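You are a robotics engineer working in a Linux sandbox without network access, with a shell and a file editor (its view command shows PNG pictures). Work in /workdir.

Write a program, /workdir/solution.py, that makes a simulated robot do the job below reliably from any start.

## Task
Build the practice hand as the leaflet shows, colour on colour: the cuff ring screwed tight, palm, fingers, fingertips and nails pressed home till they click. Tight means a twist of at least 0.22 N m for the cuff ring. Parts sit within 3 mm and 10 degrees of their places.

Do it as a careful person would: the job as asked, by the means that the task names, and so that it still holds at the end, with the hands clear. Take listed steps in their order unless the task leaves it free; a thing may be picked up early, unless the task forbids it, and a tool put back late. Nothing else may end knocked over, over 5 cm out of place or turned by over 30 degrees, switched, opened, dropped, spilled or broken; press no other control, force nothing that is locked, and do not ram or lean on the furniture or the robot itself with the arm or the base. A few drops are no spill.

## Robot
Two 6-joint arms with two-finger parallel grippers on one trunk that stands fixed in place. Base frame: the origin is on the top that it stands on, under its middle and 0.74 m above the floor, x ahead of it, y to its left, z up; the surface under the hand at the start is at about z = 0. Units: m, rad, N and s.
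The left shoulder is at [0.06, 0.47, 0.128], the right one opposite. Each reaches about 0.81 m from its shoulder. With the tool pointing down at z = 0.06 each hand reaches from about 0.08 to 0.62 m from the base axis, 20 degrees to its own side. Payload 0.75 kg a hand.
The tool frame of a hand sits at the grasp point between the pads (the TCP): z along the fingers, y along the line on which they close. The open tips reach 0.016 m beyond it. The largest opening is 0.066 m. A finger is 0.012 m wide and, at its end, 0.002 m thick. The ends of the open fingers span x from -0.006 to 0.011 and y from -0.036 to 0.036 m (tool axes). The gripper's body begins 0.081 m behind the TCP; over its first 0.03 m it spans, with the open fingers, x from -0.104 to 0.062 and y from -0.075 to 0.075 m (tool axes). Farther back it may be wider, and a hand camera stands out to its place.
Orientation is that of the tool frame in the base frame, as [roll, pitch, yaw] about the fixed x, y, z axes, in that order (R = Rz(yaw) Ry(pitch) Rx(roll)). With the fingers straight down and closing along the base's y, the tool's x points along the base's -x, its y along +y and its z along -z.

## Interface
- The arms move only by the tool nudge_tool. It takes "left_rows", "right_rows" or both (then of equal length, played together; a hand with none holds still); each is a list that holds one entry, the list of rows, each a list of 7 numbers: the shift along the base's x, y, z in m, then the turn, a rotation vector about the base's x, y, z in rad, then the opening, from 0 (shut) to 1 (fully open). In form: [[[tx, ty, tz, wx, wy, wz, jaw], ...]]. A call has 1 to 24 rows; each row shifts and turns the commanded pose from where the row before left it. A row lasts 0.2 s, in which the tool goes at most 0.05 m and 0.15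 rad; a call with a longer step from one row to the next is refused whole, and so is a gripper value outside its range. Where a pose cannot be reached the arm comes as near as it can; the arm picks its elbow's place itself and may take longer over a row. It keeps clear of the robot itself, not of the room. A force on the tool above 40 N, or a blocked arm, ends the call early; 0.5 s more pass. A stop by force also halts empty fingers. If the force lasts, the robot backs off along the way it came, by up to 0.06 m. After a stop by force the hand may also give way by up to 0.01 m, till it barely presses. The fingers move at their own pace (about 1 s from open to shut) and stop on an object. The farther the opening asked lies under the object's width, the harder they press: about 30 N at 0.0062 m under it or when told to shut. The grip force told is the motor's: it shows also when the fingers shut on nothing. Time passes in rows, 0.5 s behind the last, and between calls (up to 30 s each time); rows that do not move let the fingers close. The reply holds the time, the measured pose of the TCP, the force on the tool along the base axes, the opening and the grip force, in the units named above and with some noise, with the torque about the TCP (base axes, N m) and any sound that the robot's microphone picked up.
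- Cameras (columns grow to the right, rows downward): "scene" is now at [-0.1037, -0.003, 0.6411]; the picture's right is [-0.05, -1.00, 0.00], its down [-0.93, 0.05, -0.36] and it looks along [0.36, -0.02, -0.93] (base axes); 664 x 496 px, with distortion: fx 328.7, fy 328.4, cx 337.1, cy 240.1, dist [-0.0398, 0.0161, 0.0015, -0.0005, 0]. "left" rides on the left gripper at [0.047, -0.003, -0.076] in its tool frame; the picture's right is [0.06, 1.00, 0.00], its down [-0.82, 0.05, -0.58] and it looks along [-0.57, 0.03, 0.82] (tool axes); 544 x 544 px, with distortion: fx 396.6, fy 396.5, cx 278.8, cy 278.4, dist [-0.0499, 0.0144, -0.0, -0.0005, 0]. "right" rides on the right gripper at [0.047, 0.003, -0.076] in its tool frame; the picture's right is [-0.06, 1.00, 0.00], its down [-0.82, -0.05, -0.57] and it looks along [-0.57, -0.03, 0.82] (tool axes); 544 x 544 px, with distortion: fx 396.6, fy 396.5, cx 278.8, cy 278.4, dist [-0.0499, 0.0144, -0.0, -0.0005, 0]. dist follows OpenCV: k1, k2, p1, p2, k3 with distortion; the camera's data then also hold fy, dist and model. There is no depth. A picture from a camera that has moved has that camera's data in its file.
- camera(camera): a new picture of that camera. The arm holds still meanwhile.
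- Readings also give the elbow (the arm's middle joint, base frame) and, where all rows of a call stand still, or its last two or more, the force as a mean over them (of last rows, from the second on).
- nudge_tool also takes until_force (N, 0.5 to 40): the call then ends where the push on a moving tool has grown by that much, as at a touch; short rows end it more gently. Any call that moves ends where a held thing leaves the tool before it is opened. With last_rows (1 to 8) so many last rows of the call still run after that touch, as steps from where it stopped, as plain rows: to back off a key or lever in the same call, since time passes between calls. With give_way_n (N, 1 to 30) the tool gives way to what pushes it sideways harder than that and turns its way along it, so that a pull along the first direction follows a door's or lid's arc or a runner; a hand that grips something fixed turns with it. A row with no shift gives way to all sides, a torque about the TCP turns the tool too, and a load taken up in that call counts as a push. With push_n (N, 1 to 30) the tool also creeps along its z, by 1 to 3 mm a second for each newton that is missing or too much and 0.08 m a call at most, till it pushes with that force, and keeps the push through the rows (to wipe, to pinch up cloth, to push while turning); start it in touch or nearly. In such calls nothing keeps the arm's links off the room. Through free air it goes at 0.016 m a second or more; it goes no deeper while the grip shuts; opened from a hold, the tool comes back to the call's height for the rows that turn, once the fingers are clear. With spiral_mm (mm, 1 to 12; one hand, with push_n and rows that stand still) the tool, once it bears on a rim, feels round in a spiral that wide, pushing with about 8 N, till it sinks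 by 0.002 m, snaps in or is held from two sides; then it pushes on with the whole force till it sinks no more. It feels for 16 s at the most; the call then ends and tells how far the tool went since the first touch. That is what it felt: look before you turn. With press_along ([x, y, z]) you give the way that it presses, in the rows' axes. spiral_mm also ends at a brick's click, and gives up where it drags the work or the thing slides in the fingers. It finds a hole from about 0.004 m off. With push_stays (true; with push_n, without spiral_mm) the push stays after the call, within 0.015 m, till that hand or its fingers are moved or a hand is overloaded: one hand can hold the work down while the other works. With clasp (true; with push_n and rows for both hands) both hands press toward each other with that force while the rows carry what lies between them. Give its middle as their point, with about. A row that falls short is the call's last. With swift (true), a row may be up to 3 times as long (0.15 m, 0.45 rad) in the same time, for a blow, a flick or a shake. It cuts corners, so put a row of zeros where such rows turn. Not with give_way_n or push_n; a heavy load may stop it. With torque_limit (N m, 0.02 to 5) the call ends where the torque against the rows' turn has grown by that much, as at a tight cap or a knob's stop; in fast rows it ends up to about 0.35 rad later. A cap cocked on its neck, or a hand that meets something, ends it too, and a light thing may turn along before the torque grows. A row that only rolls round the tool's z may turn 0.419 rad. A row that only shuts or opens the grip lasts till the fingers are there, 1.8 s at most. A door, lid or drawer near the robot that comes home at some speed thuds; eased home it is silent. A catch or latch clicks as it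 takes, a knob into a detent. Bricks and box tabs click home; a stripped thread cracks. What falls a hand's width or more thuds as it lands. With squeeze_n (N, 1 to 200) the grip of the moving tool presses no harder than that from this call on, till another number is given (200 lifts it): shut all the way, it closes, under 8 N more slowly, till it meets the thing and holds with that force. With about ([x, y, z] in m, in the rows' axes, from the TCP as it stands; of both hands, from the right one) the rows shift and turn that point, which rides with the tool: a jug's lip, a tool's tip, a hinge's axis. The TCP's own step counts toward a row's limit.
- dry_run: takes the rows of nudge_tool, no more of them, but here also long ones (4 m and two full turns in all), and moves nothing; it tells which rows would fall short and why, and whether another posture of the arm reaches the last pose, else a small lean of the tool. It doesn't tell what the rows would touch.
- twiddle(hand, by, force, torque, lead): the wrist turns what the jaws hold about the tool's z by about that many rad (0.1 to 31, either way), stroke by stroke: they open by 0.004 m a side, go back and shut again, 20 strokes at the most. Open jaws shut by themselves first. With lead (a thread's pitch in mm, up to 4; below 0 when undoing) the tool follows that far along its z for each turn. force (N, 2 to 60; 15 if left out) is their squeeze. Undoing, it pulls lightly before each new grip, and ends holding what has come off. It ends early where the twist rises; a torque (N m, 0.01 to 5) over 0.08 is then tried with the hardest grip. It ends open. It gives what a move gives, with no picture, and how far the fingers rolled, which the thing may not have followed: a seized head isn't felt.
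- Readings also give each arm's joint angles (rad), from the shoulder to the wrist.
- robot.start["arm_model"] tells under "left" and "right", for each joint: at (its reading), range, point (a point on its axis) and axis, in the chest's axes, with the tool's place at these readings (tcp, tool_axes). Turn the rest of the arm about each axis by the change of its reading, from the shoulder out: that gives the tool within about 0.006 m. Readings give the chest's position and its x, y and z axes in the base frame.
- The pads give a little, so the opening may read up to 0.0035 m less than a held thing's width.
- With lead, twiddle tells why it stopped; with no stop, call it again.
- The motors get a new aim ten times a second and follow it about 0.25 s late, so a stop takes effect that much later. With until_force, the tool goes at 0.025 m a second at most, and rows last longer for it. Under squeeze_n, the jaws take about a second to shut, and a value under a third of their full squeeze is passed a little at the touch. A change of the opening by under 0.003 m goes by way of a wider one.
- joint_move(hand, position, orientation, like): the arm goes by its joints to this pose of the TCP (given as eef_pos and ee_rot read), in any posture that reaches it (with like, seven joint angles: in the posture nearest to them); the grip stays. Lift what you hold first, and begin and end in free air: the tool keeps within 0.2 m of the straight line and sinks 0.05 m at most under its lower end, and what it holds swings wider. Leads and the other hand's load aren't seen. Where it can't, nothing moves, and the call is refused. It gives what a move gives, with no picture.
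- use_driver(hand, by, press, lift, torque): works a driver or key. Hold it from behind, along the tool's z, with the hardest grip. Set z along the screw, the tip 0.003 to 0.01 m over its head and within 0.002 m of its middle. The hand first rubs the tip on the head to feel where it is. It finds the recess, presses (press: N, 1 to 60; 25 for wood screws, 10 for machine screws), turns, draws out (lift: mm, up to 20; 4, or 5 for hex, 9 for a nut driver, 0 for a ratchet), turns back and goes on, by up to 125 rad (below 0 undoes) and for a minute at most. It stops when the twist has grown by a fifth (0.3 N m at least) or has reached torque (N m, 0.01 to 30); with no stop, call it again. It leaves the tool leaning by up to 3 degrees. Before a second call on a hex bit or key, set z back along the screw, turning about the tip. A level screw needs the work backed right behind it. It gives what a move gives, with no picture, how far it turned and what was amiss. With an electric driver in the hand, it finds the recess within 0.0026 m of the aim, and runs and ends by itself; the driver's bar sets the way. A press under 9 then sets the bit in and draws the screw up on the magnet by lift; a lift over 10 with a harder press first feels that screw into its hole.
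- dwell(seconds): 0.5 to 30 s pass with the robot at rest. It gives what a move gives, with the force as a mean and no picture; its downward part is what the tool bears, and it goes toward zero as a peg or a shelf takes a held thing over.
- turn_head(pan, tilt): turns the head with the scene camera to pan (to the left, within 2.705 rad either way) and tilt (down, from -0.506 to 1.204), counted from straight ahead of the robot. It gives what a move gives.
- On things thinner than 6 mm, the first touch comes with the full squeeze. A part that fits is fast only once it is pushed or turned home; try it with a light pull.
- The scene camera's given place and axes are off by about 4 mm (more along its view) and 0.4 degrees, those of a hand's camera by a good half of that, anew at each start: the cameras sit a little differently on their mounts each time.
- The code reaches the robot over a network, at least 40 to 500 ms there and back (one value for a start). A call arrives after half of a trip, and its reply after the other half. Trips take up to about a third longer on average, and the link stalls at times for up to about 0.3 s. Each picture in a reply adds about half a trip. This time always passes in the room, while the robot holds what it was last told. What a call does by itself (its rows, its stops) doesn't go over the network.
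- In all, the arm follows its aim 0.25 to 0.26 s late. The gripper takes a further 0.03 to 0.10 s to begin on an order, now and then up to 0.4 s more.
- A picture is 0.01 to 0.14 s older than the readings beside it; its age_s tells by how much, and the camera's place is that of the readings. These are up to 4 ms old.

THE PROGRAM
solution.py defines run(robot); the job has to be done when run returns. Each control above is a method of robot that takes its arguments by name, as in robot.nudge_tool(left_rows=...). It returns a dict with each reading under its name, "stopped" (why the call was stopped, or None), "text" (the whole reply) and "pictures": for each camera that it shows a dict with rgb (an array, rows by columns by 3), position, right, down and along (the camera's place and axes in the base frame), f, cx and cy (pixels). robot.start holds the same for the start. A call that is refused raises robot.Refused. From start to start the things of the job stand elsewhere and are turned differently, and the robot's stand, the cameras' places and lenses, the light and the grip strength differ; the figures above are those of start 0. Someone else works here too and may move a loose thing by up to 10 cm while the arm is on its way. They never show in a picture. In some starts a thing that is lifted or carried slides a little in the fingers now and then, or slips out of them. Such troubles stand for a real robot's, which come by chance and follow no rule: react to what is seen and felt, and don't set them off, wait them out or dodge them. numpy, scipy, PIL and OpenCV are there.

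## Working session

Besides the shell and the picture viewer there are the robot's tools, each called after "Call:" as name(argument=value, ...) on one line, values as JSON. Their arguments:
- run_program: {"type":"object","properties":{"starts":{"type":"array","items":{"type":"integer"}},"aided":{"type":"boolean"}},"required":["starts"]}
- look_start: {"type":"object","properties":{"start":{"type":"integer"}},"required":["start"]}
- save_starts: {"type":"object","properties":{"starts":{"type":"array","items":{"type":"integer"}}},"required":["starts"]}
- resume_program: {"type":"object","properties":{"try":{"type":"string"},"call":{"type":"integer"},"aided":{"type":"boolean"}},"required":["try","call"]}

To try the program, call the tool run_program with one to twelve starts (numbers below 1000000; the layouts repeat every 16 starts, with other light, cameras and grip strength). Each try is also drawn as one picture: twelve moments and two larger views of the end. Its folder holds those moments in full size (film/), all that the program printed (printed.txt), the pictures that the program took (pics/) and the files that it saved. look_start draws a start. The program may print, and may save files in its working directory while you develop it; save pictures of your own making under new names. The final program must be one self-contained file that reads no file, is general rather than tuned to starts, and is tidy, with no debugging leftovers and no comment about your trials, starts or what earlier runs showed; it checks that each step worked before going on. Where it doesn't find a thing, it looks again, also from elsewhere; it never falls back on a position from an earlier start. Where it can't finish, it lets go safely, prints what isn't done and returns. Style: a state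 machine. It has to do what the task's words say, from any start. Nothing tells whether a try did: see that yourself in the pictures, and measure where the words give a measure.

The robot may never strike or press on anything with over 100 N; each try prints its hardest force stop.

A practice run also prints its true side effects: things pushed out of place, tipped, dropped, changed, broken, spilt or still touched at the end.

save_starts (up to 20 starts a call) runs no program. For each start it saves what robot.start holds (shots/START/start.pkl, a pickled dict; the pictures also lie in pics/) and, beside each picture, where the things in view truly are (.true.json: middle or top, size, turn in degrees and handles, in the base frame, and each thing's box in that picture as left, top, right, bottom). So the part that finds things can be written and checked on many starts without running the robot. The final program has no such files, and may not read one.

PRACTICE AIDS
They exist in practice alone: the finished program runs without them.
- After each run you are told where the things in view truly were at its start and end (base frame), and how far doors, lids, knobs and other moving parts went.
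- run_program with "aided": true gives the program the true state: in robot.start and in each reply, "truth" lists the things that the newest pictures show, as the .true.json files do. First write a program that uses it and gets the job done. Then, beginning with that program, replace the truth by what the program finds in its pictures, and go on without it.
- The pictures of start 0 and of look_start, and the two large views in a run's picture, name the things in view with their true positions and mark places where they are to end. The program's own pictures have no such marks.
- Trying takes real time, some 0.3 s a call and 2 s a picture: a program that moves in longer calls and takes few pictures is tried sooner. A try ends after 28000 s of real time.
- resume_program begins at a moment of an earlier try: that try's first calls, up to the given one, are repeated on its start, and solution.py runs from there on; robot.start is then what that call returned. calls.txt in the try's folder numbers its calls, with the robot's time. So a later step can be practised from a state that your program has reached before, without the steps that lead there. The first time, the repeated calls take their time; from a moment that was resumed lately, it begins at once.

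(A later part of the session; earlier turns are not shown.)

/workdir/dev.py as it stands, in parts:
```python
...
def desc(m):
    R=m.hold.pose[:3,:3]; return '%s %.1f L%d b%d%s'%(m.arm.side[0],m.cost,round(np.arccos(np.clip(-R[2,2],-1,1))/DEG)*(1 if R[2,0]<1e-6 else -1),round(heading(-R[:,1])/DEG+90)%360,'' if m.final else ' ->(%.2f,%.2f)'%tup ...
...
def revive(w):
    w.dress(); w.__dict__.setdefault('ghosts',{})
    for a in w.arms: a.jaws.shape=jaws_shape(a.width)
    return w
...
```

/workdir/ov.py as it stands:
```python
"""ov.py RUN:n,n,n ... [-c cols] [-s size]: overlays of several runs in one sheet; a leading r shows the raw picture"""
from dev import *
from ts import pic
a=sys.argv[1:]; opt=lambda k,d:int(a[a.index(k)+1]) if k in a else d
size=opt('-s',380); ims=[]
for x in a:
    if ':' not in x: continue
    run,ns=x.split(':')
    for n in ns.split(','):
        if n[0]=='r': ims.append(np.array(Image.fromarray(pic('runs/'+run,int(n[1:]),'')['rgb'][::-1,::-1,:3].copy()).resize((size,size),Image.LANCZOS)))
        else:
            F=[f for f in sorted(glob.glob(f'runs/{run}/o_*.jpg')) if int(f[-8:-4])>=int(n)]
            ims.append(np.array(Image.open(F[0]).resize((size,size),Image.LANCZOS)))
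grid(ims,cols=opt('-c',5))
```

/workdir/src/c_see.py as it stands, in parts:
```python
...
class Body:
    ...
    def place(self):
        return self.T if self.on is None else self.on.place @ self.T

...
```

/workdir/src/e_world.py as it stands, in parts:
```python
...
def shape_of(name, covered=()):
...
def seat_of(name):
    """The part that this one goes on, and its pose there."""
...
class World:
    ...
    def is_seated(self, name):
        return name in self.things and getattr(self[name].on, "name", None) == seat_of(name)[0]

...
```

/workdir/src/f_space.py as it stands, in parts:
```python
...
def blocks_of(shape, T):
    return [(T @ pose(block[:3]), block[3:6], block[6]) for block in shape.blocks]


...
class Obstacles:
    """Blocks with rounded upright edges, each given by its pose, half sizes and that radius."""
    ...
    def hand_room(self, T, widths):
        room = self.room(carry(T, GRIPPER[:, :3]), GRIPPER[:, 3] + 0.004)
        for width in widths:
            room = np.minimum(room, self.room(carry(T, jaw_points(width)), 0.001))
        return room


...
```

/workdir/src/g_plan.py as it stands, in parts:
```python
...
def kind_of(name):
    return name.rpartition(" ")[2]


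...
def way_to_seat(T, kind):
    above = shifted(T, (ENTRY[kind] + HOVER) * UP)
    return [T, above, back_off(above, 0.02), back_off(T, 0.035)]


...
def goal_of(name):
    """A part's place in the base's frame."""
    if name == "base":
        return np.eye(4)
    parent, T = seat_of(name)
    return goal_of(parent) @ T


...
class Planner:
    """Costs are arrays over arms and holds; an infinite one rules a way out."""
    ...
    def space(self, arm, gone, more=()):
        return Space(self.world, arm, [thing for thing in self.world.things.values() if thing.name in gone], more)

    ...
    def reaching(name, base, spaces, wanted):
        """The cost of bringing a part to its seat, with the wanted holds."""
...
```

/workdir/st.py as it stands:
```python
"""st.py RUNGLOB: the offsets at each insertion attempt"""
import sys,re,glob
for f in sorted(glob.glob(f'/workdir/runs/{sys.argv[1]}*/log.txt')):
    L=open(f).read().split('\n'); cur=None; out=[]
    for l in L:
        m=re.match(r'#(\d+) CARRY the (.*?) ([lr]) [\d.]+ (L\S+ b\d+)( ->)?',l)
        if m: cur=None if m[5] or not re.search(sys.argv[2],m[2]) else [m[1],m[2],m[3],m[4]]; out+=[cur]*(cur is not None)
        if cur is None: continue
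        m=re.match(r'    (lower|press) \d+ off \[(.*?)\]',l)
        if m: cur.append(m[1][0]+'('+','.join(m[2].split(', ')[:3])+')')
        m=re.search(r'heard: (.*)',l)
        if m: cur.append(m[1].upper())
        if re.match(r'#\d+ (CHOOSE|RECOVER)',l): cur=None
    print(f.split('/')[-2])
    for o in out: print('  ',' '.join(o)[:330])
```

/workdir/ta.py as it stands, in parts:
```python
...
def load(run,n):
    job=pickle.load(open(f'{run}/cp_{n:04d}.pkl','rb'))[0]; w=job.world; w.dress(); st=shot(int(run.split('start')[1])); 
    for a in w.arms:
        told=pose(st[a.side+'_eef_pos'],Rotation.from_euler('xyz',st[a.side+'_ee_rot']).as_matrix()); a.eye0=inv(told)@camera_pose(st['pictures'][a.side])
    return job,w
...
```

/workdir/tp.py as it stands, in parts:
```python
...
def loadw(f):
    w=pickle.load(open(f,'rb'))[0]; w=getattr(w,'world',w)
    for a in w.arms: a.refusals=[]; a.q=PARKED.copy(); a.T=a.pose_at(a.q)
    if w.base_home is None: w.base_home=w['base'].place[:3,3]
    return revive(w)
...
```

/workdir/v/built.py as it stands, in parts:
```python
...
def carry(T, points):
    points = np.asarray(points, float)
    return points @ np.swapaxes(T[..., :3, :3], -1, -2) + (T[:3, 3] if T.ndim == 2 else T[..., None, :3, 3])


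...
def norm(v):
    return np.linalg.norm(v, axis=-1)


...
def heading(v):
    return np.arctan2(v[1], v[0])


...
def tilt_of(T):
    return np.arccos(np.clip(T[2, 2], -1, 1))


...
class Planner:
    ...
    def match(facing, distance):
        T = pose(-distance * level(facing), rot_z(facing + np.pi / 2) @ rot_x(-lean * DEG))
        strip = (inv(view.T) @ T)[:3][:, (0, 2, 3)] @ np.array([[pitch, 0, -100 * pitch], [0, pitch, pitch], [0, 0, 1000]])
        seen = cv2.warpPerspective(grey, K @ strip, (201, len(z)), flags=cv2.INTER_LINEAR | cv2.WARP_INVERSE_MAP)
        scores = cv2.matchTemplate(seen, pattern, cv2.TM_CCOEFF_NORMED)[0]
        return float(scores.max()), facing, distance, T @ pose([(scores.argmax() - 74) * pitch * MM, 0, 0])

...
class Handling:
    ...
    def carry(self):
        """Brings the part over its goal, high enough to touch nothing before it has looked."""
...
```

View /workdir/v/m.png

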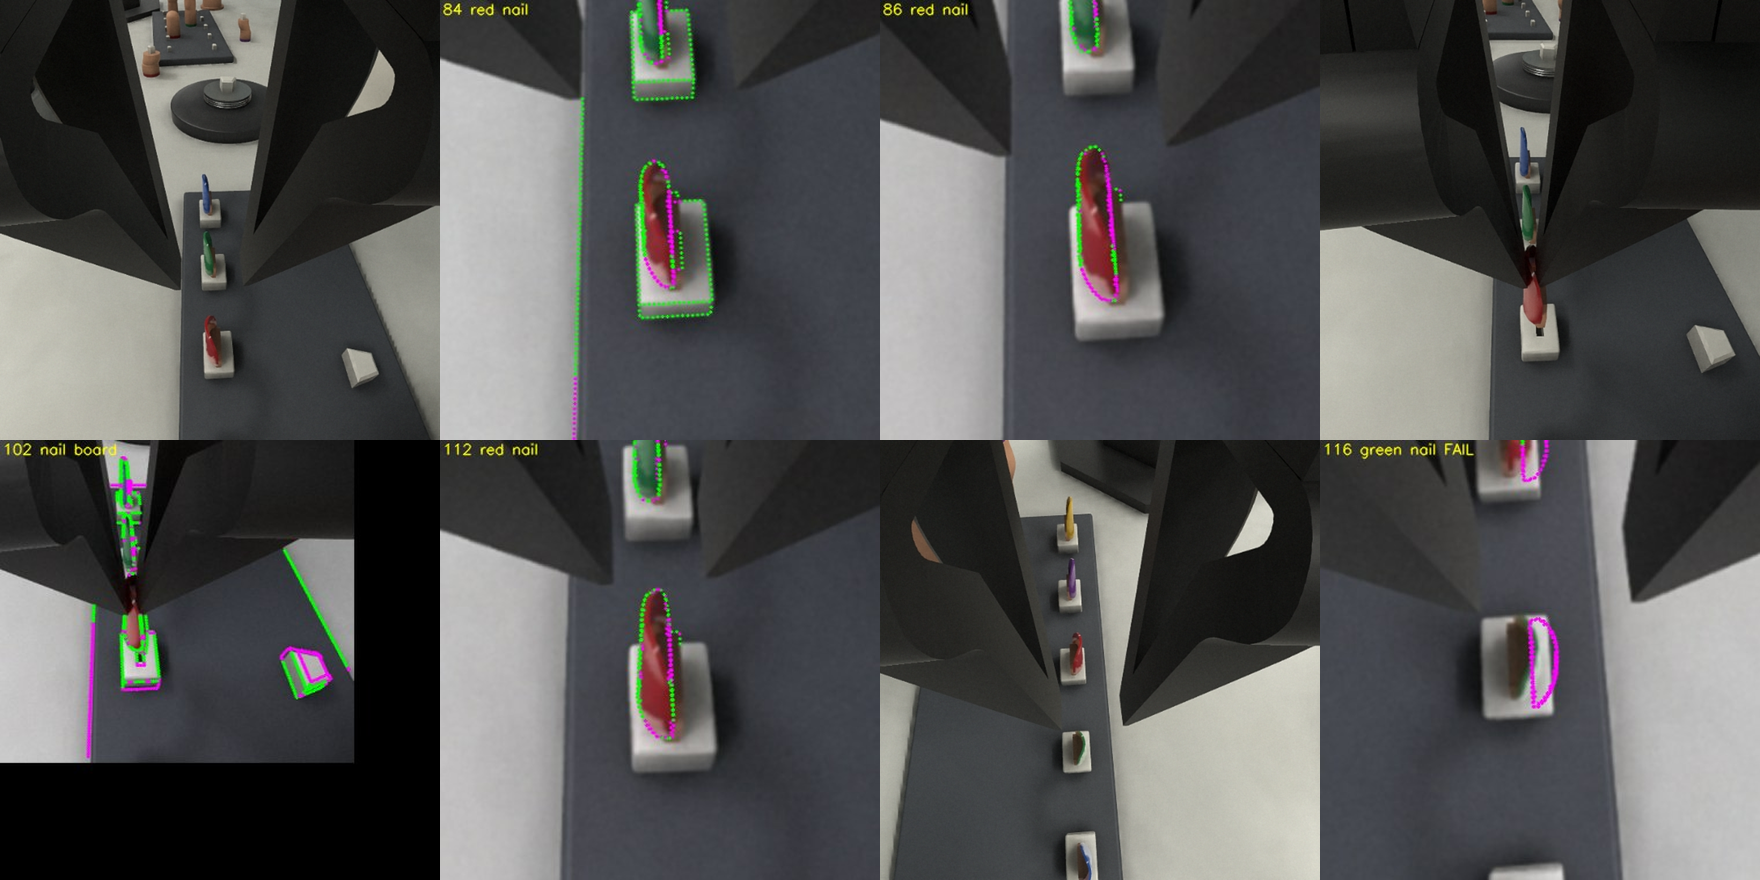

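```bash
cd /workdir; cat > t.py <<'EOF'
from dev import *
import re
for run in sorted(glob.glob('runs/033_*')):
    print(run); last=None
    for f in sorted(glob.glob(run+'/sn_*.pkl')):
        job,n,_,side,now,who=pickle.load(open(f,'rb')); w=revive(job.world); a=w.arms[side=='right']
        if a.held is None: last=None; continue
        t=a.held; x=now.get(t.name); h=job.handling
        if h is not last: print('\n ',t.name,desc(h.move).split('->')[0],end=' ') if who=='lift' else None
        last=h
        pts=carry(t.place,t.shape.points); mid=(pts.min(0)+pts.max(0))/2
        if who in('lift','carry_') or who=='aim' and prev!='aim':
            print('|%d w%.1f'%(n,a.width*1e3), 'none' if x is None else 't%d/%d %s'%(x['tilt'],tilt_of(t.place)/DEG,np.round((mid-x['centre'])*1e3).astype(int).tolist()),end=' ')
        prev=who
    print()
EOF
python3 t.py | tr -d ',' | cut -c1-175
```

```text
runs/033_start1

  red nail r 0.1 L8 b180  |83 w3.1 t1/0 [0 0 -1] |85 w3.1 t18/17 [1 0 -1] |87 w3.1 t1/0 [1 -3 -1] |89 w3.1 t0/0 [0 0 -1] 
  green nail r 0.1 L-12 b0  |115 w2.5 t2/1 [1 0 0] |117 w2.5 t27/27 [0 -1 0] |119 w2.5 t21/20 [0 -2 -1] |121 w2.5 t1/0 [0 0 0] 
  purple nail r 1.0 L0 b180  |178 w1.9 none |180 w1.9 none |182 w1.9 none |184 w1.9 none 
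  blue nail l 0.5 L32 b0  |213 w2.2 t2/0 [0 -2 0] |215 w2.2 t22/23 [-3 -2 1] |217 w2.2 t24/24 [-5 -3 2] |220 w2.2 t0/0 [0 -2 -1] 
  red nail r 0.7 L-12 b180  |250 w2.8 t1/1 [0 -1 -1] |252 w2.8 t30/30 [-2 0 -1] |254 w2.8 t20/19 [-1 -1 -1] |256 w2.8 t2/1 [0 -1 0] 
  purple nail r 0.5 L0 b180  |281 w1.9 none |283 w1.5 none |285 w1.5 none |287 w1.5 none 
  blue nail r 0.1 L0 b180  |311 w2.5 t2/0 [0 1 0] |313 w2.5 t22/20 [-1 1 -1] |315 w2.2 t9/7 [0 -1 -1] |317 w2.5 t1/0 [-1 0 -1] 
  red nail r 0.4 L16 b180  |355 w3.1 t2/1 [1 -1 -1] |357 w3.1 t18/17 [-1 1 -1] |359 w3.1 t8/6 [-1 -2 0] |361 w3.1 t2/1 [0 0 0] 
runs/033_start10

  red nail r 0.1 L8 b180  |87 w2.6 t2/0 [3 1 -1] |89 w2.6 t19/17 [3 2 -2] |91 w2.6 t2/1 [3 2 -1] |93 w2.6 t2/0 [3 0 -1] 
  green nail r 0.2 L-12 b0  |121 w2.6 t2/1 [4 1 -1] |123 w2.6 t27/27 [2 2 -1] |125 w2.6 t22/21 [2 1 0] |127 w2.6 t1/1 [4 1 0] 
  purple nail r 0.2 L16 b180  |152 w3.0 none 
  yellow nail r 0.6 L32 b0  |180 w2.3 t3/0 [3 -1 -1] |182 w2.3 t24/24 [2 -1 -1] |184 w2.3 t24/23 [1 0 0] |186 w2.3 t2/0 [2 -2 -1] 
  blue nail l 0.3 L24 b0  |241 w2.0 t3/0 [3 -1 -1] |243 w2.0 t20/20 [7 -4 -1] |245 w2.0 t12/11 [9 -2 -1] |248 w2.0 t1/0 [2 -1 -2] 
  red nail r 0.5 L8 b0  |280 w2.6 t2/0 [4 0 -2] |282 w2.6 t14/16 [1 -1 -1] |284 w2.6 t3/1 [1 1 -1] |286 w2.6 t1/0 [3 0 -1] 
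  green nail r 0.3 L0 b0  |313 w2.3 t2/1 [4 0 -2] |315 w2.3 t17/17 [2 1 -1] |317 w2.3 t7/8 [2 2 0] |319 w0.0 t58/1 [-12 12 38] 
  red nail r 0.1 L0 b180  |370 w2.6 t1/0 [3 0 -2] |372 w2.6 t22/21 [3 1 -1] |374 w2.6 t9/9 [2 1 0] |376 w2.6 t0/1 [3 -1 0] 
runs/033_start13

  red nail r 0.1 L8 b180  |94 w2.8 t1/0 [3 4 -1] |96 w2.8 t21/20 [2 9 -1] |98 w2.8 t3/3 [10 7 1] |100 w2.8 t1/0 [3 4 -1] 
  purple nail r 1.4 L16 b0  |137 w1.8 none |139 w1.8 none |141 w1.8 none |143 w1.8 none 
  blue nail l 0.2 L24 b0  |172 w3.8 t3/0 [6 3 -1] |174 w3.8 t22/19 [1 4 -1] |176 w3.8 t18/14 [-4 6 -2] |179 w3.8 t3/0 [2 2 0] 
  red nail r 0.5 L8 b0  |231 w2.1 t2/0 [6 3 -1] |233 w2.1 t15/16 [2 8 0] |235 w2.1 t4/3 [9 6 0] |237 w2.1 t2/0 [5 2 -1] 
  red nail r 0.1 L0 b180  |306 w3.2 t1/0 [4 4 -1] |308 w3.2 t24/23 [3 8 0] |310 w3.2 t11/11 [9 6 0] |312 w3.2 t1/0 [4 4 -1] 
  green nail r 0.1 L0 b180  |336 w2.1 t1/1 [4 4 -1] |338 w2.1 t24/22 [2 7 -1] |340 w2.1 t10/10 [9 6 0] |342 w2.1 t1/1 [3 4 -1] 
runs/033_start5

  red nail r 0.1 L8 b180  |89 w3.6 t5/0 [4 2 -1] |91 w3.6 t25/23 [1 4 1] |93 w3.6 t8/7 [1 4 0] |95 w3.3 t6/0 [3 3 2] 
  green nail r 0.1 L-12 b0  |120 w3.3 t0/0 [3 5 -1] |122 w3.3 t26/27 [2 5 0] |124 w3.3 t21/21 [4 5 -1] |126 w3.0 t9/0 [3 7 0] 
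  purple nail r 0.1 L16 b180  |256 w2.6 none |258 w2.6 none |260 w2.6 none |262 w2.6 none 
  yellow nail r 0.6 L32 b0  |287 w3.0 t1/0 [4 2 0] |289 w1.3 t36/29 [10 1 -3] |291 w1.3 t34/22 [11 3 -2] |293 w1.0 t11/0 [3 -6 2] 
  blue nail l 0.2 L24 b0  |347 w2.3 t3/0 [2 2 0] |349 w2.3 t19/19 [-1 3 0] |351 w2.3 t17/16 [-4 3 -1] |354 w2.3 t1/0 [2 2 -1] 
  red nail r 0.4 L40 b0  |381 w3.6 t1/1 [4 2 0] |383 w3.6 t35/35 [1 3 -1] |385 w3.6 t31/31 [3 3 -1] |387 w3.6 t2/1 [2 2 0] 
  purple nail r 0.3 L0 b0  |426 w2.6 none |428 w2.6 none |430 w2.6 none |432 w2.6 none 
  blue nail r 0.2 L-12 b0  |458 w2.6 t1/1 [3 2 -1] |460 w2.6 t26/26 [2 2 -1] |462 w2.6 t21/21 [4 3 -1] |464 w2.6 t1/0 [1 3 -1] 
runs/033_start7

  red nail r 0.2 L8 b180  |119 w3.2 t1/0 [4 2 -1] |121 w3.2 t21/20 [2 5 -1] |123 w3.2 t5/4 [6 6 -1] |125 w2.9 t1/0 [3 3 -2] 
  purple nail r 0.3 L16 b180  |161 w2.0 none |163 w2.0 none |165 w2.0 none |167 w2.0 none 
  yellow nail r 0.4 L32 b180  |241 w2.3 t2/0 [5 3 0] |243 w2.3 t31/30 [0 4 -1] |245 w2.3 t23/23 [5 4 -1] |247 w2.3 t1/1 [5 3 -1] 
  blue nail r 0.3 L24 b0  |273 w2.6 t5/0 [2 6 -2] |275 w2.6 t24/19 [-1 3 -2] |277 w2.6 t20/12 [3 4 0] 
  red nail r 0.2 L40 b0  |311 w3.2 t3/0 [5 5 -1] |313 w2.9 t32/33 [1 4 -1] |315 w2.9 t30/30 [5 5 0] |317 w3.2 t1/0 [3 5 -1] 
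  green nail r 0.3 L0 b0  |343 w2.3 t1/0 [3 4 -1] |345 w2.3 t19/18 [1 4 -1] |347 w2.3 t11/10 [5 4 -1] |349 w2.0 t4/1 [2 4 1] 
  yellow nail r 0.1 L0 b180  |387 w2.3 t3/0 [5 3 -1] |389 w2.3 t31/22 [0 2 -1] |391 w2.3 t14/10 [6 4 0] |393 w2.3 t6/0 [5 3 1] 
  red nail r 0.2 L16 b0  |466 w2.6 t2/0 [4 3 -1] |468 w2.6 t15/15 [1 3 -2] |470 w2.6 t6/6 [6 4 -1] |472 w2.6 t1/0 [3 4 -1] 
runs/033_start8

  red nail r 0.1 L8 b180  |80 w3.1 t1/0 [5 2 -3] |82 w3.1 t20/18 [2 4 -2] |84 w3.1 t4/3 [8 1 -2] |86 w3.1 t0/0 [5 3 -1] 
  green nail r 0.2 L0 b180  |110 w2.2 t1/0 [5 3 -1] |112 w2.2 t23/22 [2 3 -4] |114 w2.2 t10/9 [8 1 -2] |116 w2.2 t3/1 [5 2 -2] 
  purple nail r 0.2 L16 b180  |164 w1.9 none |166 w1.9 t20/19 [1 2 -2] |168 w1.9 t5/4 [6 1 -2] |170 w1.9 none 
  yellow nail r 0.3 L32 b180  |199 w2.2 t3/0 [8 3 -1] |201 w2.2 t29/27 [1 2 -1] |203 w2.2 t22/23 [7 1 0] |206 w2.2 t2/0 [7 2 1] 
  blue nail l 0.2 L24 b0  |264 w1.9 t6/1 [6 -2 -1] |266 w1.9 t20/21 [4 -2 -3] |268 w1.9 t18/20 [5 2 -3] |271 w1.9 t2/0 [4 0 -1] 
  purple nail r 0.3 L40 b0  |457 w2.5 none |459 w2.5 none |461 w2.5 none |463 w2.5 none 
```

```bash
cd /workdir; python3 - <<'EOF'
import glob,re,numpy as np
for f in sorted(glob.glob('runs/03[12]_*/log.txt')):
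    print(f[5:-8],end=': ')
    for l in open(f):
        m=re.match(r'  SLID (\d+) (.*?) (\[.*\])',l)
        if m and 'nail' not in m[2]:
            d=np.array(eval(m[3]))
            if np.linalg.norm(d[:3])>2.5 or np.linalg.norm(d[3:])>6: print(m[1],m[2],np.round(d).astype(int).tolist(),end='; ')
        if 'left the tool' in l and l.startswith('the '): print('DROP',l.split(':')[0],end='; ')
    print()
EOF
python3 ov.py 033_start5:r287,r289,r293 033_start7:r273,r275,r277,r387,r389 033_start10:r152,r313,r315,r317 -c 4 -s 400
```

```text
031_start0: 
031_start10: 
031_start3: 
031_start5: 
031_start9: 
032_start10: 257 palm [-22, -2, 21, 2, -18, 0]; 260 palm [-40, -1, 13, 1, -24, 1]; DROP the purple nail; 
032_start12: 367 red finger [0, -3, 1, 0, 0, 0]; 647 blue tip [0, -3, 0, 1, 1, 2]; 673 blue tip [0, -3, 0, 0, 0, 0]; 699 blue tip [-1, -3, 0, -1, 0, 0]; 723 blue tip [0, -3, 0, 0, 0, 0]; 774 blue tip [0, -3, 0, 0, 0, 0]; 800 blue tip [0, -3, 0, 0, 0, 0]; 
032_start14: 604 yellow tip [0, 0, 3, 2, 3, 5]; 
032_start15: DROP the base; 431 red finger [-2, -1, 1, -1, 1, -7]; 489 blue finger [0, 0, 0, 4, 0, 15]; 
032_start2: 
032_start4: 504 blue tip [5, 0, 6, 3, 15, -2]; 506 blue tip [-5, -1, -7, 1, -15, 1]; 
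032_start6: 
032_start8: 
```

View /workdir/v/m.png

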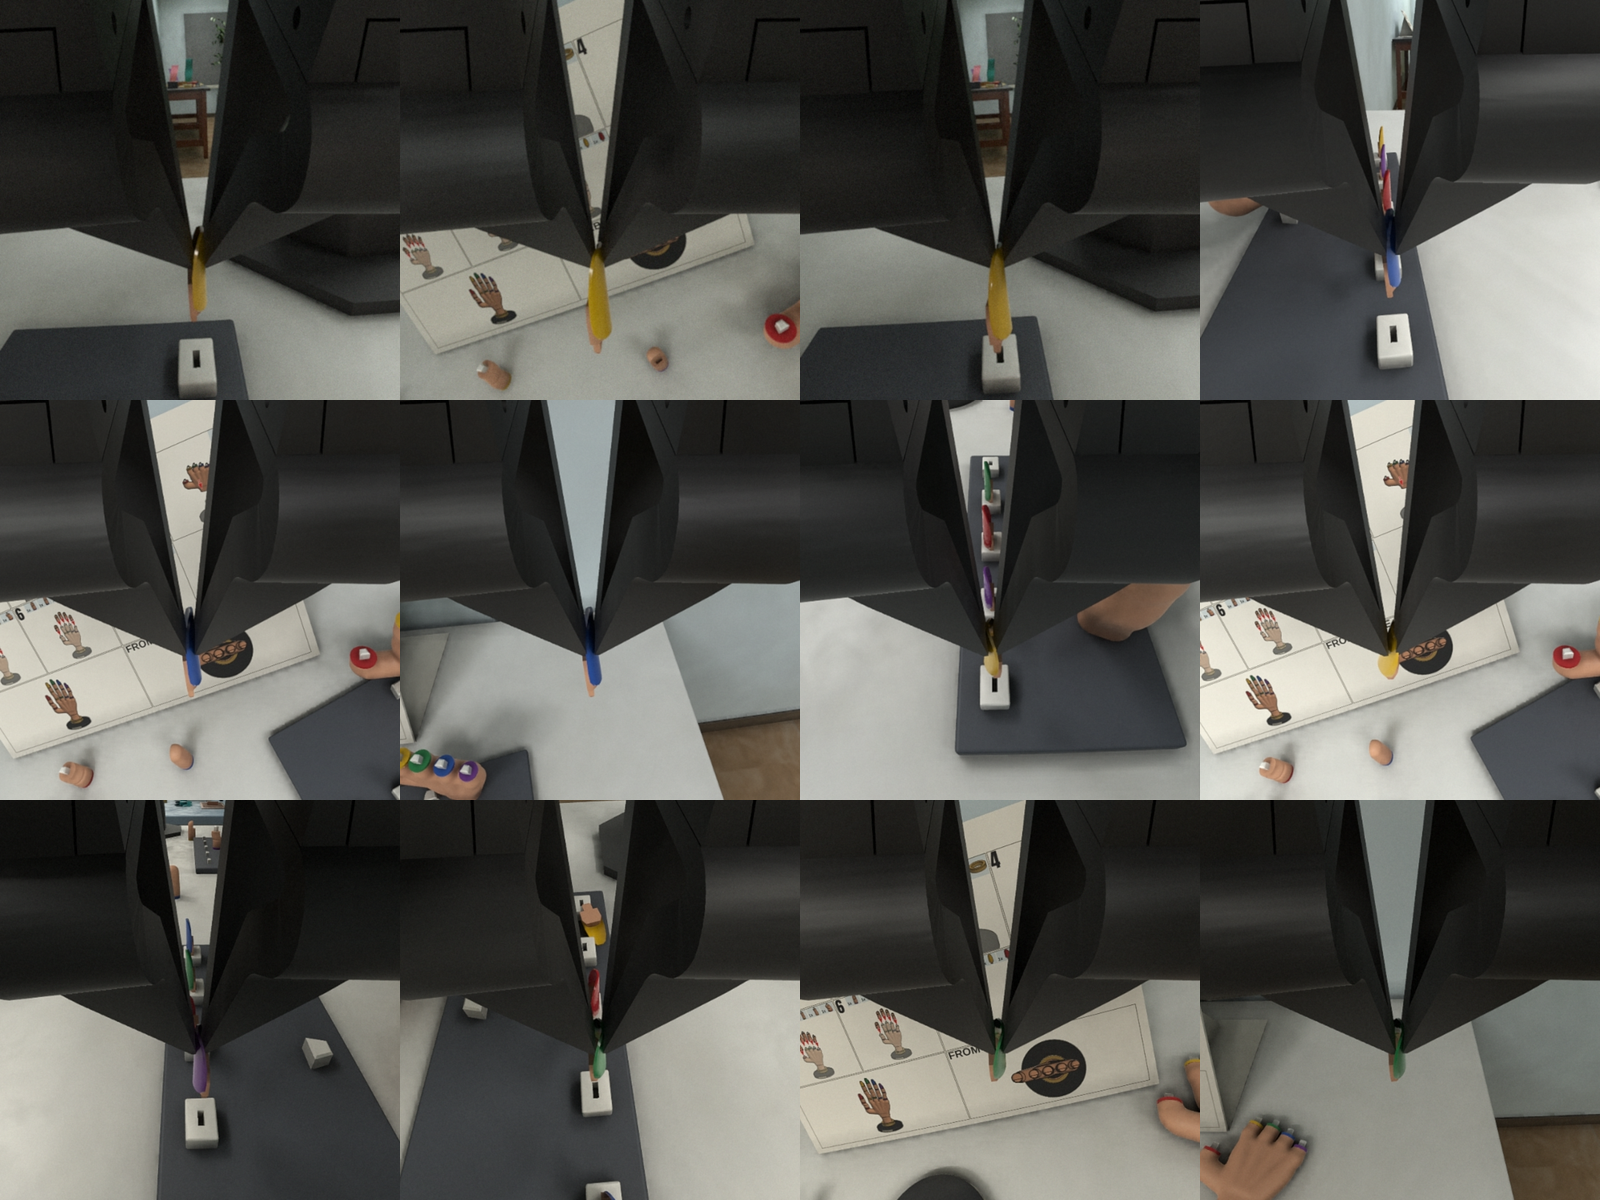

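```bash
cd /workdir; cat > t.py <<'EOF'
from dev import *
import re
for run in sorted(glob.glob('runs/033_*')):
    F=[]
    for f in sorted(glob.glob(run+'/sn_*.pkl'))[30:60]:
        job,n,_,side,now,who=pickle.load(open(f,'rb')); w=job.world; a=w.arms[side=='right']
        if a.held is not None: F.append((side[0],a.reply[side+'_gripper_force']))
    print(run,F[:12])
for f in sorted(glob.glob('runs/03[12]_*/log.txt')):
    print(f[5:-8],end=': '); held=None; cnt=0; seen=set()
    for l in open(f):
        m=re.match(r'#\d+ (\w+) the (.*?) (?:[lr] |$)',l)
        if m: held=m[2].strip() if m[1]=='CARRY' else None; cnt+=m[1]=='CARRY'
        m=re.match(r'  SLID (\d+) (.*?) (\[.*\])',l) or re.match(r'  look (\d+) \w \w+ \|([a-z ]*) m\S+ n\d+ d(\[[^|]*\])$',l.strip('\n'))
        if m and m[2]==held and 'nail' not in held:
            d=np.array(eval(m[3]))
            if np.linalg.norm(d[:3])>1 or np.linalg.norm(d[3:])>2.5: print(m[1],m[2],np.round(d).astype(int).tolist(),end='; ')
    print(cnt)
EOF
python3 t.py | tr -d ','; grep -c "" runs/033_start10/calls.txt; sed -n 150,155p runs/033_start10/calls.txt
```

```text
runs/033_start1 [('r' 31.4) ('r' 30.5) ('r' 31.0) ('r' 31.2) ('r' 30.6) ('r' 31.3) ('r' 31.0) ('r' 30.7) ('r' 31.5) ('r' 30.8) ('r' 30.5) ('r' 31.3)]
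runs/033_start10 [('r' 33.0) ('r' 33.3) ('r' 32.7) ('r' 33.3) ('r' 32.9) ('r' 33.6) ('r' 33.3) ('r' 32.9) ('r' 32.8) ('r' 0.0) ('r' 33.3) ('r' 33.3)]
runs/033_start13 [('r' 32.8) ('r' 33.2) ('r' 32.9) ('r' 32.4) ('r' 33.0) ('r' 33.2) ('r' 33.1) ('r' 33.4) ('r' 32.9) ('r' 32.8) ('l' 32.8) ('l' 33.2)]
runs/033_start5 [('r' 33.0) ('r' 33.6) ('r' 33.1) ('r' 33.2) ('r' 33.1) ('r' 32.5) ('r' 32.9) ('r' 33.1) ('r' 32.7) ('r' 33.1)]
runs/033_start7 [('r' 32.8) ('r' 32.8) ('r' 33.0) ('r' 33.4) ('r' 32.8) ('r' 32.6) ('r' 33.0) ('r' 33.0) ('r' 33.1) ('r' 32.8) ('r' 33.3) ('r' 33.4)]
runs/033_start8 [('r' 31.0) ('r' 31.3) ('r' 31.2) ('r' 31.7) ('r' 30.7) ('r' 31.2) ('r' 30.7) ('r' 30.4) ('r' 31.0) ('r' 31.0) ('r' 30.9) ('r' 31.2)]
031_start0: 410 green finger [1 0 -2 0 0 0]; 10
031_start10: 2
031_start3: 24
031_start5: 23
031_start9: 389 purple finger [0 0 -1 0 0 0]; 496 red finger [0 0 -5 1 1 0]; 567 blue tip [1 1 0 0 -1 0]; 23
032_start10: 260 palm [-40 -1 13 1 -24 1]; 541 blue tip [0 0 -1 0 0 0]; 30
032_start12: 22
032_start14: 102 wrist [0 0 -2 0 0 0]; 264 palm [0 -1 -2 -1 0 0]; 469 purple tip [0 0 -1 0 0 -1]; 604 yellow tip [0 0 3 2 3 5]; 25
032_start15: 489 blue finger [0 0 0 4 0 15]; 21
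032_start2: 21
032_start4: 506 blue tip [-5 -1 -7 1 -15 1]; 21
032_start6: 21
032_start8: 591 red tip [0 0 0 -1 1 3]; 23
388
150 285.8 s nudge_tool
151 286.8 s nudge_tool
152 287.0 s camera
153 288.5 s nudge_tool
154 289.6 s nudge_tool
155 290.6 s nudge_tool
```

```bash
cd /workdir; cat tp.py | head -40; cat src/j_survey.py
```

```text
"""offline planner test on saved worlds"""
from dev import *
import dev
def worlds():
    W={}
    for f in sorted(glob.glob('runs/02[68]*/world.pkl')): W[int(f.split('start')[1].split('/')[0])%16]=f
    for r in sorted(glob.glob('runs/0[3-9]*')):
        c=sorted(glob.glob(r+'/cp_*'))
        if c and int(c[0][-8:-4])<200: W[int(r.split('start')[1])%16]=c[0]
    return W
def loadw(f):
    w=pickle.load(open(f,'rb'))[0]; w=getattr(w,'world',w)
    for a in w.arms: a.refusals=[]; a.q=PARKED.copy(); a.T=a.pose_at(a.q)
    if w.base_home is None: w.base_home=w['base'].place[:3,3]
    return revive(w)
if __name__=='__main__':
  W=worlds()
  for k in map(int,sys.argv[1:]):
    if k not in W: continue
    w=loadw(W[k]); P=Planner(w); t0=time.time(); B=P.place_for_base()
    print('==',k,'base',w['base'].place[:2,3],round(heading(w['base'].place[:3,0])/DEG),'->',B[:2,3],round(heading(B[:3,0])/DEG),'%.0fs'%(time.time()-t0),end=' ')
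    w['base'].T=B; out=[]; tot=0
    for step in STEPS:
        left=[n for n in step if n in w.things]
        while left:
            name=P.order(left,B,{n:P.fetching(n,B) for n in left})[1][0]; t=w[name]
            for k in range(4):
                m=P.move(t,P.taking(t)); tot+=m.cost*(k==0)
                if m.cost>2.5 or k: out.append(name+':'+desc(m))
                if m.final or not np.isfinite(m.cost): break
                w.put(name,m.goal,STANDING,m.on)
            p,T=seat_of(name); w.put(name,T,SEATED,w[p]); left.remove(name)
    print('sum %.1f'%tot); print('    ',' | '.join(out),flush=True)
# ---------------------------------------------------------------- surveying the table

SURE = 0.75             # the score from which a part counts as recognised
ROUGHLY = np.array([0.011, 0.011, 0.0002, 0.15 * DEG, 0.15 * DEG, 3 * DEG])
IN_SLOT = np.array([0.0003, 0.0003, 0.0002, 1.5 * DEG, 1 * DEG, 2 * DEG])


def laid(T, z):
    """T stood upright at this height."""
    return pose([T[0, 3], T[1, 3], z], rot_z(heading(T[:3, 0])))


def resting_spread(T):
    return STANDING if tilt_of(T) < 0.2 else LYING


class Survey:
    """The scene camera shows where something stands; a hand's camera then tells what it is."""

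    def __init__(self, world):
        self.world, self.glances = world, []

    def missing(self, but=()):
        return [name for name in PARTS if name not in self.world.things and kind_of(name) not in but]

    def glance(self, point, distance, shun=(), **options):
        """A close look, from another side than the last looks at that spot."""
        before = [bearing for spot, bearing in self.glances if norm(spot - point) < 0.025][-2:]
        view = look_at(self.world, point, distance, shun=[*before, *shun], **options)
        self.glances.append((point, heading(view.T[:3, 2])))
        return view

    def overview(self):
        """The scene camera's picture, with the arms out of its way."""
        for arm in sorted(self.world.arms, key=lambda arm: -abs(arm.T[1, 3])):
            park(self.world, arm)
        return self.world.head.picture()

    def run(self, doubted=()):
        """Things may be moved meanwhile, so it goes on till a new overview shows nothing new."""
        if self.world.table is None:
            self.lay_out()
        for again in range(4):
            scene = self.overview()
            if self.check(scene, () if again else doubted) and not self.missing():
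                break
            self.find_nails()
            self.follow_up(lambda: self.blobs(scene))
            if again == 2:
                self.sweep()
        self.blobs(scene)

    def lay_out(self):
        """Finds the boards, the leaflet and the base. Both arms then agree with the scene camera on the base."""
        world = self.world
        seen = self.place_boards(self.overview(), ROUGHLY)
        found = self.find_base(seen)
        scene = self.overview()
        if not found or norm(self.slabs(scene)["base"][:3, 3] - seen[:3, 3]) > 0.007:
            world.forget(world["base"])
            for arm in world.arms:
                arm.unlearn()
            raise Trouble("the base is not where the scene camera showed it")
        world.head.T = shifted(world.head.T, world["base"].place[:3, 3] - seen[:3, 3])
        self.place_boards(scene, STANDING)
        slots = carry(world["nail board"].place, [slot_of(k)[:3, 3] for k in range(5)])
        self.follow_up(lambda: [blob for blob in self.blobs(scene) if blob.size > 0.04
                                or norm(slots - blob.point).min() > 0.03], ("nail",))
        self.align(scene)
        self.find_nails()

    def place_boards(self, scene, spread):
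        T, score = find_leaflet(scene)
        if score > 0.5:
            self.world.put("leaflet", T, spread)
        slabs = self.slabs(scene)
        for name in ("nail board", "finger board"):
            self.world.put(name, slabs[name], spread)
        self.blobs(scene)
        return slabs["base"]

    def slabs(self, scene):
        first, second, base = (T for T, _ in find_slabs(scene, self.world))
        return dict(zip(("nail board", "finger board", "base"), (*tell_boards(scene, (first, second)), base)))

    def align(self, scene):
        """Corrects the scene camera by the things now known, and notes how far the table surely reaches."""
        world = self.world
        bodies = [Body(thing.shape, thing.place) for thing in world.things.values() if thing.name in PARTS + ["base"]]
        fit(scene, bodies, [world.head], covariance([0.005] * 3 + [0.5 * DEG] * 3), (5, 4, 3, 2, 2))
        self.place_boards(scene, STANDING / 2)
        corners = [point for thing in world.things.values() for point in carry(thing.place, thing.shape.points)
                   if point[2] < 0.015] + [arm.shoulder + (0.1, 0, 0) for arm in world.arms]
        world.table = cv2.convexHull(np.array(corners, np.float32)[:, :2].copy())

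    def check(self, scene, doubted):
        """Looks again at whatever does not seem to be where it was. True if nothing has moved."""
        world, slabs, calm = self.world, self.slabs(scene), True
        moved = [name for name, T in slabs.items() if norm(T[:3, 3] - world[name].place[:3, 3]) > 0.012]
        for name in set(moved) - {"base"}:
            world.put(name, slabs[name], ROUGHLY)
        self.blobs(scene)
        if ("base" in moved or world["base"] in doubted) and not self.confirm(world["base"]):
            if not self.find_base(pose(slabs["base"][:3, 3], world["base"].place[:3, :3])):
                raise Trouble("the base is not to be seen")
            return False
        things = list(world.things.values())
        drawing, colourful = Drawing(scene, things), traits(scene.rgb)[1] > 0.16
        owner = np.where(np.isin(drawing.stuff, (WHITE, ANY)), -1, drawing.body)[drawing.ranks]
        for k, thing in enumerate(things):
            faded = (owner == k).sum() > 20 and colourful[owner == k].mean() < 0.4
            if thing.name in PARTS and thing in world.things.values() and (faded or thing in doubted) and not world.is_fast(thing):
                if not self.confirm(thing):
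                    world.forget(thing)
                    calm = False
        return calm

    def confirm(self, thing):
        """Whether a close look shows the thing at about its place."""
        world = self.world
        for _ in range(3):
            view = self.glance(thing.middle, viewing_distance(thing), leave_out=world.riders(thing))
            world.belief.loosen(thing.chain()[-1], STANDING / 2)
            if recheck(world, view, thing, STANDING)[0] and (thing.kind == "nail" or thing.match > thing.least_match + 0.08):
                return True
        return False

    def find_base(self, T):
        world = self.world
        found = self.find_turn(world.put("base", T, ROUGHLY * (1, 1, 1, 1, 1, 4)), [[arm] for arm in world.arms], 0)
        world.base_home = world["base"].place[:3, 3]
        return found

    def find_turn(self, thing, arms=(), agreed=1):
        """Looks at an upright thing from one side after another, till two looks agree on how it is turned."""
        world = self.world
        for chosen in [*arms] + [world.arms] * 4:
            try:
                view = self.glance(thing.middle, viewing_distance(thing), arms=chosen, leave_out=world.riders(thing))
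            except Unreachable:
                continue
            world.belief.loosen(thing, STANDING * (0.2, 0.2, 0, 0, 0, 2))
            shows, as_thought = recheck(world, view, thing, STANDING)
            agreed = shows * (agreed * as_thought + 1)
            if agreed == 2:
                return True
        return False

    def blobs(self, view):
        """The colourful patches that nothing known explains. Until they are known they are kept clear of."""
        world = self.world
        blobs = find_blobs(view, [thing for thing in world.things.values() if thing.name in PARTS + ["leaflet"]])
        known = Obstacles([post(0, 0, 0.01, 0, 0.01)] + [block for thing in world.things.values() if thing.name in PARTS
                                                        for block in blocks_of(thing.shape, thing.place)])
        world.strangers = [post(*blob.point[:2], *((0.025, 0, 0.06) if blob.length < 0.075 else (0.07, 0, 0.115)))
                           for blob in blobs if self.missing() or known.room(blob.point[None, None], 0, 0.05)[0] > 0.03]
        return blobs

    def follow_up(self, blobs_now, but=()):
        """Examines the blobs, the nearest first and each at most twice, till no part is missing."""
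        examined = []
        while self.missing(but):
            def effort(blob):
                tries = sum(norm(point - blob.point) < 0.015 for point in examined)
                return tries + min(norm(blob.point - arm.T[:3, 3]) + 0.3 * is_parked(arm) for arm in self.world.arms)

            blob = min(blobs_now(), key=effort, default=None)
            if blob is None or effort(blob) >= 2:
                return
            examined.append(blob.point)
            try:
                self.examine(blob)
            except Unreachable:
                continue

    def examine(self, seen):
        world = self.world
        view = self.glance(seen.point + UP * 0.25 * max(seen.length - 0.05, 0), np.clip(2.2 * seen.length, 0.15, 0.24))
        world.look(view)
        around = world.backdrop(view)
        blobs = [blob for blob in find_blobs(view, [body for body in around if body.shape.stuff[0] != DARK])
                 if norm(blob.point - seen.point) < 0.04 + blob.size]
        for blob in sorted(blobs, key=lambda blob: norm(blob.point - seen.point) - blob.size)[:2]:
            guess = recognise(world, view, around, blob, self.missing())
            if guess and guess.score > SURE and self.note(view, guess):
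                return

    def note(self, view, guess):
        world, upright = self.world, tilt_of(guess.T) < 0.2
        T = laid(guess.T, ground_under(world, guess.T[:3, 3])) if upright else guess.T
        grounds = [ground_under(world, T[:3, 3] + 0.015 * level(a)) for a in SPINS]
        thing = world.put(guess.name, T, resting_spread(T) + np.eye(6)[2] * 0.6 * np.ptp(grounds))
        if not recheck(world, view, thing, resting_spread(T))[0]:
            world.forget(thing)
            return False
        if upright and thing.kind == "tip":
            self.find_turn(thing)
        return True

    def find_nails(self):
        """Looks which nail stands in each slot of the board."""
        world, board = self.world, self.world["nail board"]
        for k in [2, 1, 0, 3, 4] * 2:
            names = [name for name in self.missing() if kind_of(name) == "nail"]
            if not names or any(norm(nail.T[:3, 3] - slot_of(k)[:3, 3]) < 0.01 for nail in world.riders(board)):
                continue
            point, along = carry(board.place @ slot_of(k), (0, 0, 0.015)), heading(board.place[:3, 0])
            view = self.glance(point, 0.15, shun=(along, along + np.pi))
            around, best = world.backdrop(view), (0.9 * SURE, None, None)
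            for name in names:
                for T in slot_of(k) @ pose(turn=rot_z(np.array([0, np.pi]))):
                    nail = Body(shape_of(name, ("tab",)), board.place @ T)
                    shift, _ = slide(view, around + [nail], [nail], 60)
                    moved = shifted(nail.T, view.on_plane(view.project(point) + shift, point[2])[0] - point)
                    guess = try_poses(view, around, name, [moved], nail.shape)[0]
                    score = guess.score - (norm(guess.T[:3, 3] - nail.T[:3, 3]) / 0.04) ** 2
                    best = max(best, (score, name, T), key=lambda entry: entry[0])
            if best[1]:
                nail = world.put(best[1], best[2], IN_SLOT, board)
                world.belief.loosen(board, STANDING / 3)
                if not world.look(view, [nail]):
                    world.forget(nail)

    def sweep(self):
        """Searches with the hands' cameras where the scene camera does not see."""
        world = self.world
        for y in (0.0, -0.16, -0.32, 0.16, 0.32):
            for x in (0.1, 0.24, 0.38):
                if not self.missing():
                    return
                try:
                    view = self.glance(np.array([x, y, 0.0]), 0.27)
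                except Unreachable:
                    continue
                known = [body for body in world.backdrop(view) if body.shape.stuff[0] != DARK]
                blobs = [blob for blob in find_blobs(view, known) if norm(blob.point[:2] - (x, y)) < 0.14]
                self.follow_up(lambda: blobs)


def viewing_distance(thing):
    return np.clip(2.2 * (thing.shape.high - thing.shape.low).max(), 0.14, 0.22)
```

```bash
cd /workdir; cat > t2.py <<'EOF'
from tp import *
g0=dev.grips_of
def grips(name):
    r=g0(name)
    if kind_of(name)=='nail':
        r=[r[0],((0,-1.8,21),.9*DIM[name][0],14,(9,27),{-62:1,-55:1,-48:1,48:1,55:1,62:1})]
    return r
dev.grips_of=grips
def crowd(name,other):
    holds=holds_of(name); blocks=Obstacles(blocks_of(shape_of(other),goal_of(other)))
    if other==seat_of(name)[0]: return np.full(len(holds.lean),PLENTY)
    return np.min([blocks.hand_room(T,[holds.width,holds.width+.004]) for T in way_to_seat(goal_of(name)@holds.poses,'nail')[::3]],0)
dev.crowding=crowd
for r in sorted(glob.glob('runs/03[12]*')):
    c=sorted(glob.glob(r+'/cp_*'))[-1]
    w=loadw(c)
    if not w.is_seated('palm'): continue
    B=w['base'].place
    for n in PARTS:
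        p,T=seat_of(n); w.put(n,T,SEATED,w[p])
    P=Planner(w); print(r,B[:2,3],round(heading(B[:3,0])/DEG),end=' ')
    for n in STEPS[-1]:
        h=dev.holds_of(n); sp=[P.space(a,[n,seat_of(n)[0]]) for a in w.arms]
        c=P.reaching(n,B,sp,h.width>.005)-h.poor_view
        front=(w[n].place@h.poses)[:,:3,2]@B[:3,1]>0
        print(n[0],'%.0f/%.0f'%(c[:,front].min(),c[:,~front].min()),end='  ')
    print()
EOF
python3 t2.py
```

```text
runs/031_start0 [0.15 0.  ] 1 r 0/7  y 2/3  g 1/0  b 2/2  p 2/6  
runs/031_start3 [0.27 0.01] 78 r 1/2  y inf/3  g inf/1  b inf/2  p inf/6  
runs/031_start5 [0.14 0.02] 86 r 0/12  y 3/3  g inf/1  b inf/2  p 4/6  
runs/031_start9 [ 0.19 -0.  ] -136 r 0/2  y 2/3  g 1/1  b 2/2  p 2/7  
runs/032_start10 [0.3 0. ] 51 r 0/2  y 2/3  g 1/0  b inf/2  p inf/6  
runs/032_start12 [ 0.09 -0.23] -83 r 0/2  y 2/3  g 1/1  b 2/3  p 2/8  
runs/032_start14 [ 0.23 -0.02] -44 r 0/2  y 2/3  g 1/1  b 2/2  p 2/6  
runs/032_start15 [ 0.2  -0.02] -23 r 0/2  y 2/3  g 0/1  b 2/2  p 3/6  
runs/032_start2 [0.13 0.05] 1 r 1/9  y 3/3  g 0/0  b 2/2  p 2/7  
runs/032_start4 [ 0.22 -0.02] -12 r 1/2  y 3/3  g 1/1  b 2/2  p 2/6  
runs/032_start6 [0.18 0.04] 35 r 0/2  y 2/2  g 1/1  b 2/3  p 2/8  
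runs/032_start8 [0.21 0.02] 29 r 1/2  y 2/3  g 1/0  b 2/2  p 3/7  
```

```bash
cd /workdir; python3 st.py '032*' nail | cut -c1-150
```

```text
032_start10
   712 blue nail r L24 b0 l(1.3,0.5,3.7) SNAP p(0.3,-0.1,-0.5) p(0.3,-0.1,-0.5)
   744 purple nail r L24 b0
   824 purple nail r L24 b0
   859 green nail r L24 b0
   894 green nail r L-24 b180
   929 green nail r L24 b0 l(1.1,0.0,3.7) p(-1.6,-0.0,1.5) SNAP p(-4.5,-0.5,-1.7)
   1080 yellow nail r L16 b0 SNAP l(0.4,0.1,1.9) p(0.4,0.1,1.9)
   1110 red nail r L16 b0 l(0.4,-0.1,1.4) SNAP p(0.2,-0.2,-0.1)
032_start12
032_start14
   686 purple nail r L16 b180 l(-0.1,0.3,7.6) p(2.7,-0.2,4.4) SNAP p(4.1,-1.0,1.0)
   803 green nail r L24 b180 SNAP l(-0.4,0.4,-0.2) p(-0.4,0.4,-0.2)
   832 blue nail r L16 b180 l(-0.4,0.9,3.7) SNAP p(0.4,0.9,0.1) p(0.4,0.9,0.1)
032_start15
   804 purple nail r L32 b180 SNAP l(-1.7,-0.1,-0.3) p(-1.7,-0.1,-0.3)
   832 yellow nail r L24 b180 l(-0.0,0.4,6.9) p(3.0,-0.3,4.5) SNAP p(3.9,-0.6,1.6)
   872 blue nail r L24 b180 l(-0.8,1.3,-0.1) SNAP p(-0.1,0.9,-2.1)
   901 green nail r L24 b180 l(-0.9,0.4,1.6) SNAP p(-0.2,0.6,-1.0)
   933 red nail r L16 b0 SNAP l(0.5,0.5,0.8) p(0.5,0.5,0.8)
032_start2
   637 green nail l L16 b0 SNAP l(0.3,-0.3,-0.4) p(0.3,-0.3,-0.4)
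   667 purple nail l L16 b180 l(0.5,-0.0,6.1) p(1.6,0.1,4.0) SNAP p(4.5,1.2,1.1)
   699 blue nail l L16 b180 l(-0.5,0.9,2.2) SNAP p(0.2,0.2,-0.8)
   731 yellow nail l L24 b0 l(-0.3,-1.3,4.9) p(-3.9,-0.6,4.8) l(0.3,0.7,3.0) SNAP p(-1.0,0.8,-0.5)
   773 red nail l L16 b0 l(0.1,-0.8,2.9) SNAP p(-0.0,-0.1,-2.4)
032_start4
   668 purple nail r L8 b0 l(0.2,0.5,4.7) p(-0.0,-1.1,2.8) SNAP p(-2.4,-2.9,-1.8)
   702 blue nail r L24 b0 l(0.6,1.3,3.6) p(0.2,0.8,0.9) SNAP p(-3.6,-1.7,-4.0)
   742 green nail r L24 b0 l(0.7,-0.2,3.2) p(0.6,-0.7,1.4) SNAP p(-3.4,-2.5,-3.9)
   777 yellow nail r L24 b0 l(0.5,-0.5,2.9) p(-7.9,-1.8,-1.9) SNAP l(1.8,-0.7,5.7) p(-4.3,0.5,4.6) p(-10.2,0.2,3.3) l(0.7,-1.2,4.5) p(-4.4,-1.8,3.1) p
   950 red nail r L24 b0 l(0.4,-0.1,2.0) SNAP p(-4.1,-1.3,-3.2)
032_start6
   704 blue nail r L24 b0 SNAP l(0.2,1.1,0.6) p(0.2,1.1,0.6)
   732 purple nail r L24 b0 SNAP l(0.2,0.5,2.1) p(0.2,0.5,2.1)
   787 green nail r L24 b0 l(0.2,0.5,4.5) p(-1.7,0.4,2.5) p(-7.4,0.8,-1.2)
   1137 red nail r L16 b0
032_start8
   829 blue nail r L24 b0 SNAP l(0.5,0.9,0.1) p(0.5,0.9,0.1)
   856 purple nail r L24 b0 l(0.6,0.2,2.0) SNAP p(-0.9,-0.2,-0.9)
   886 green nail r L24 b0 l(1.2,0.8,0.8) SNAP p(-0.1,0.1,0.4)
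   917 yellow nail r L8 b0 l(0.7,0.4,2.6) SNAP p(0.7,-0.1,-2.9)
   957 red nail r L16 b0 l(0.8,0.5,0.4) SNAP p(0.6,0.4,-1.1)
```

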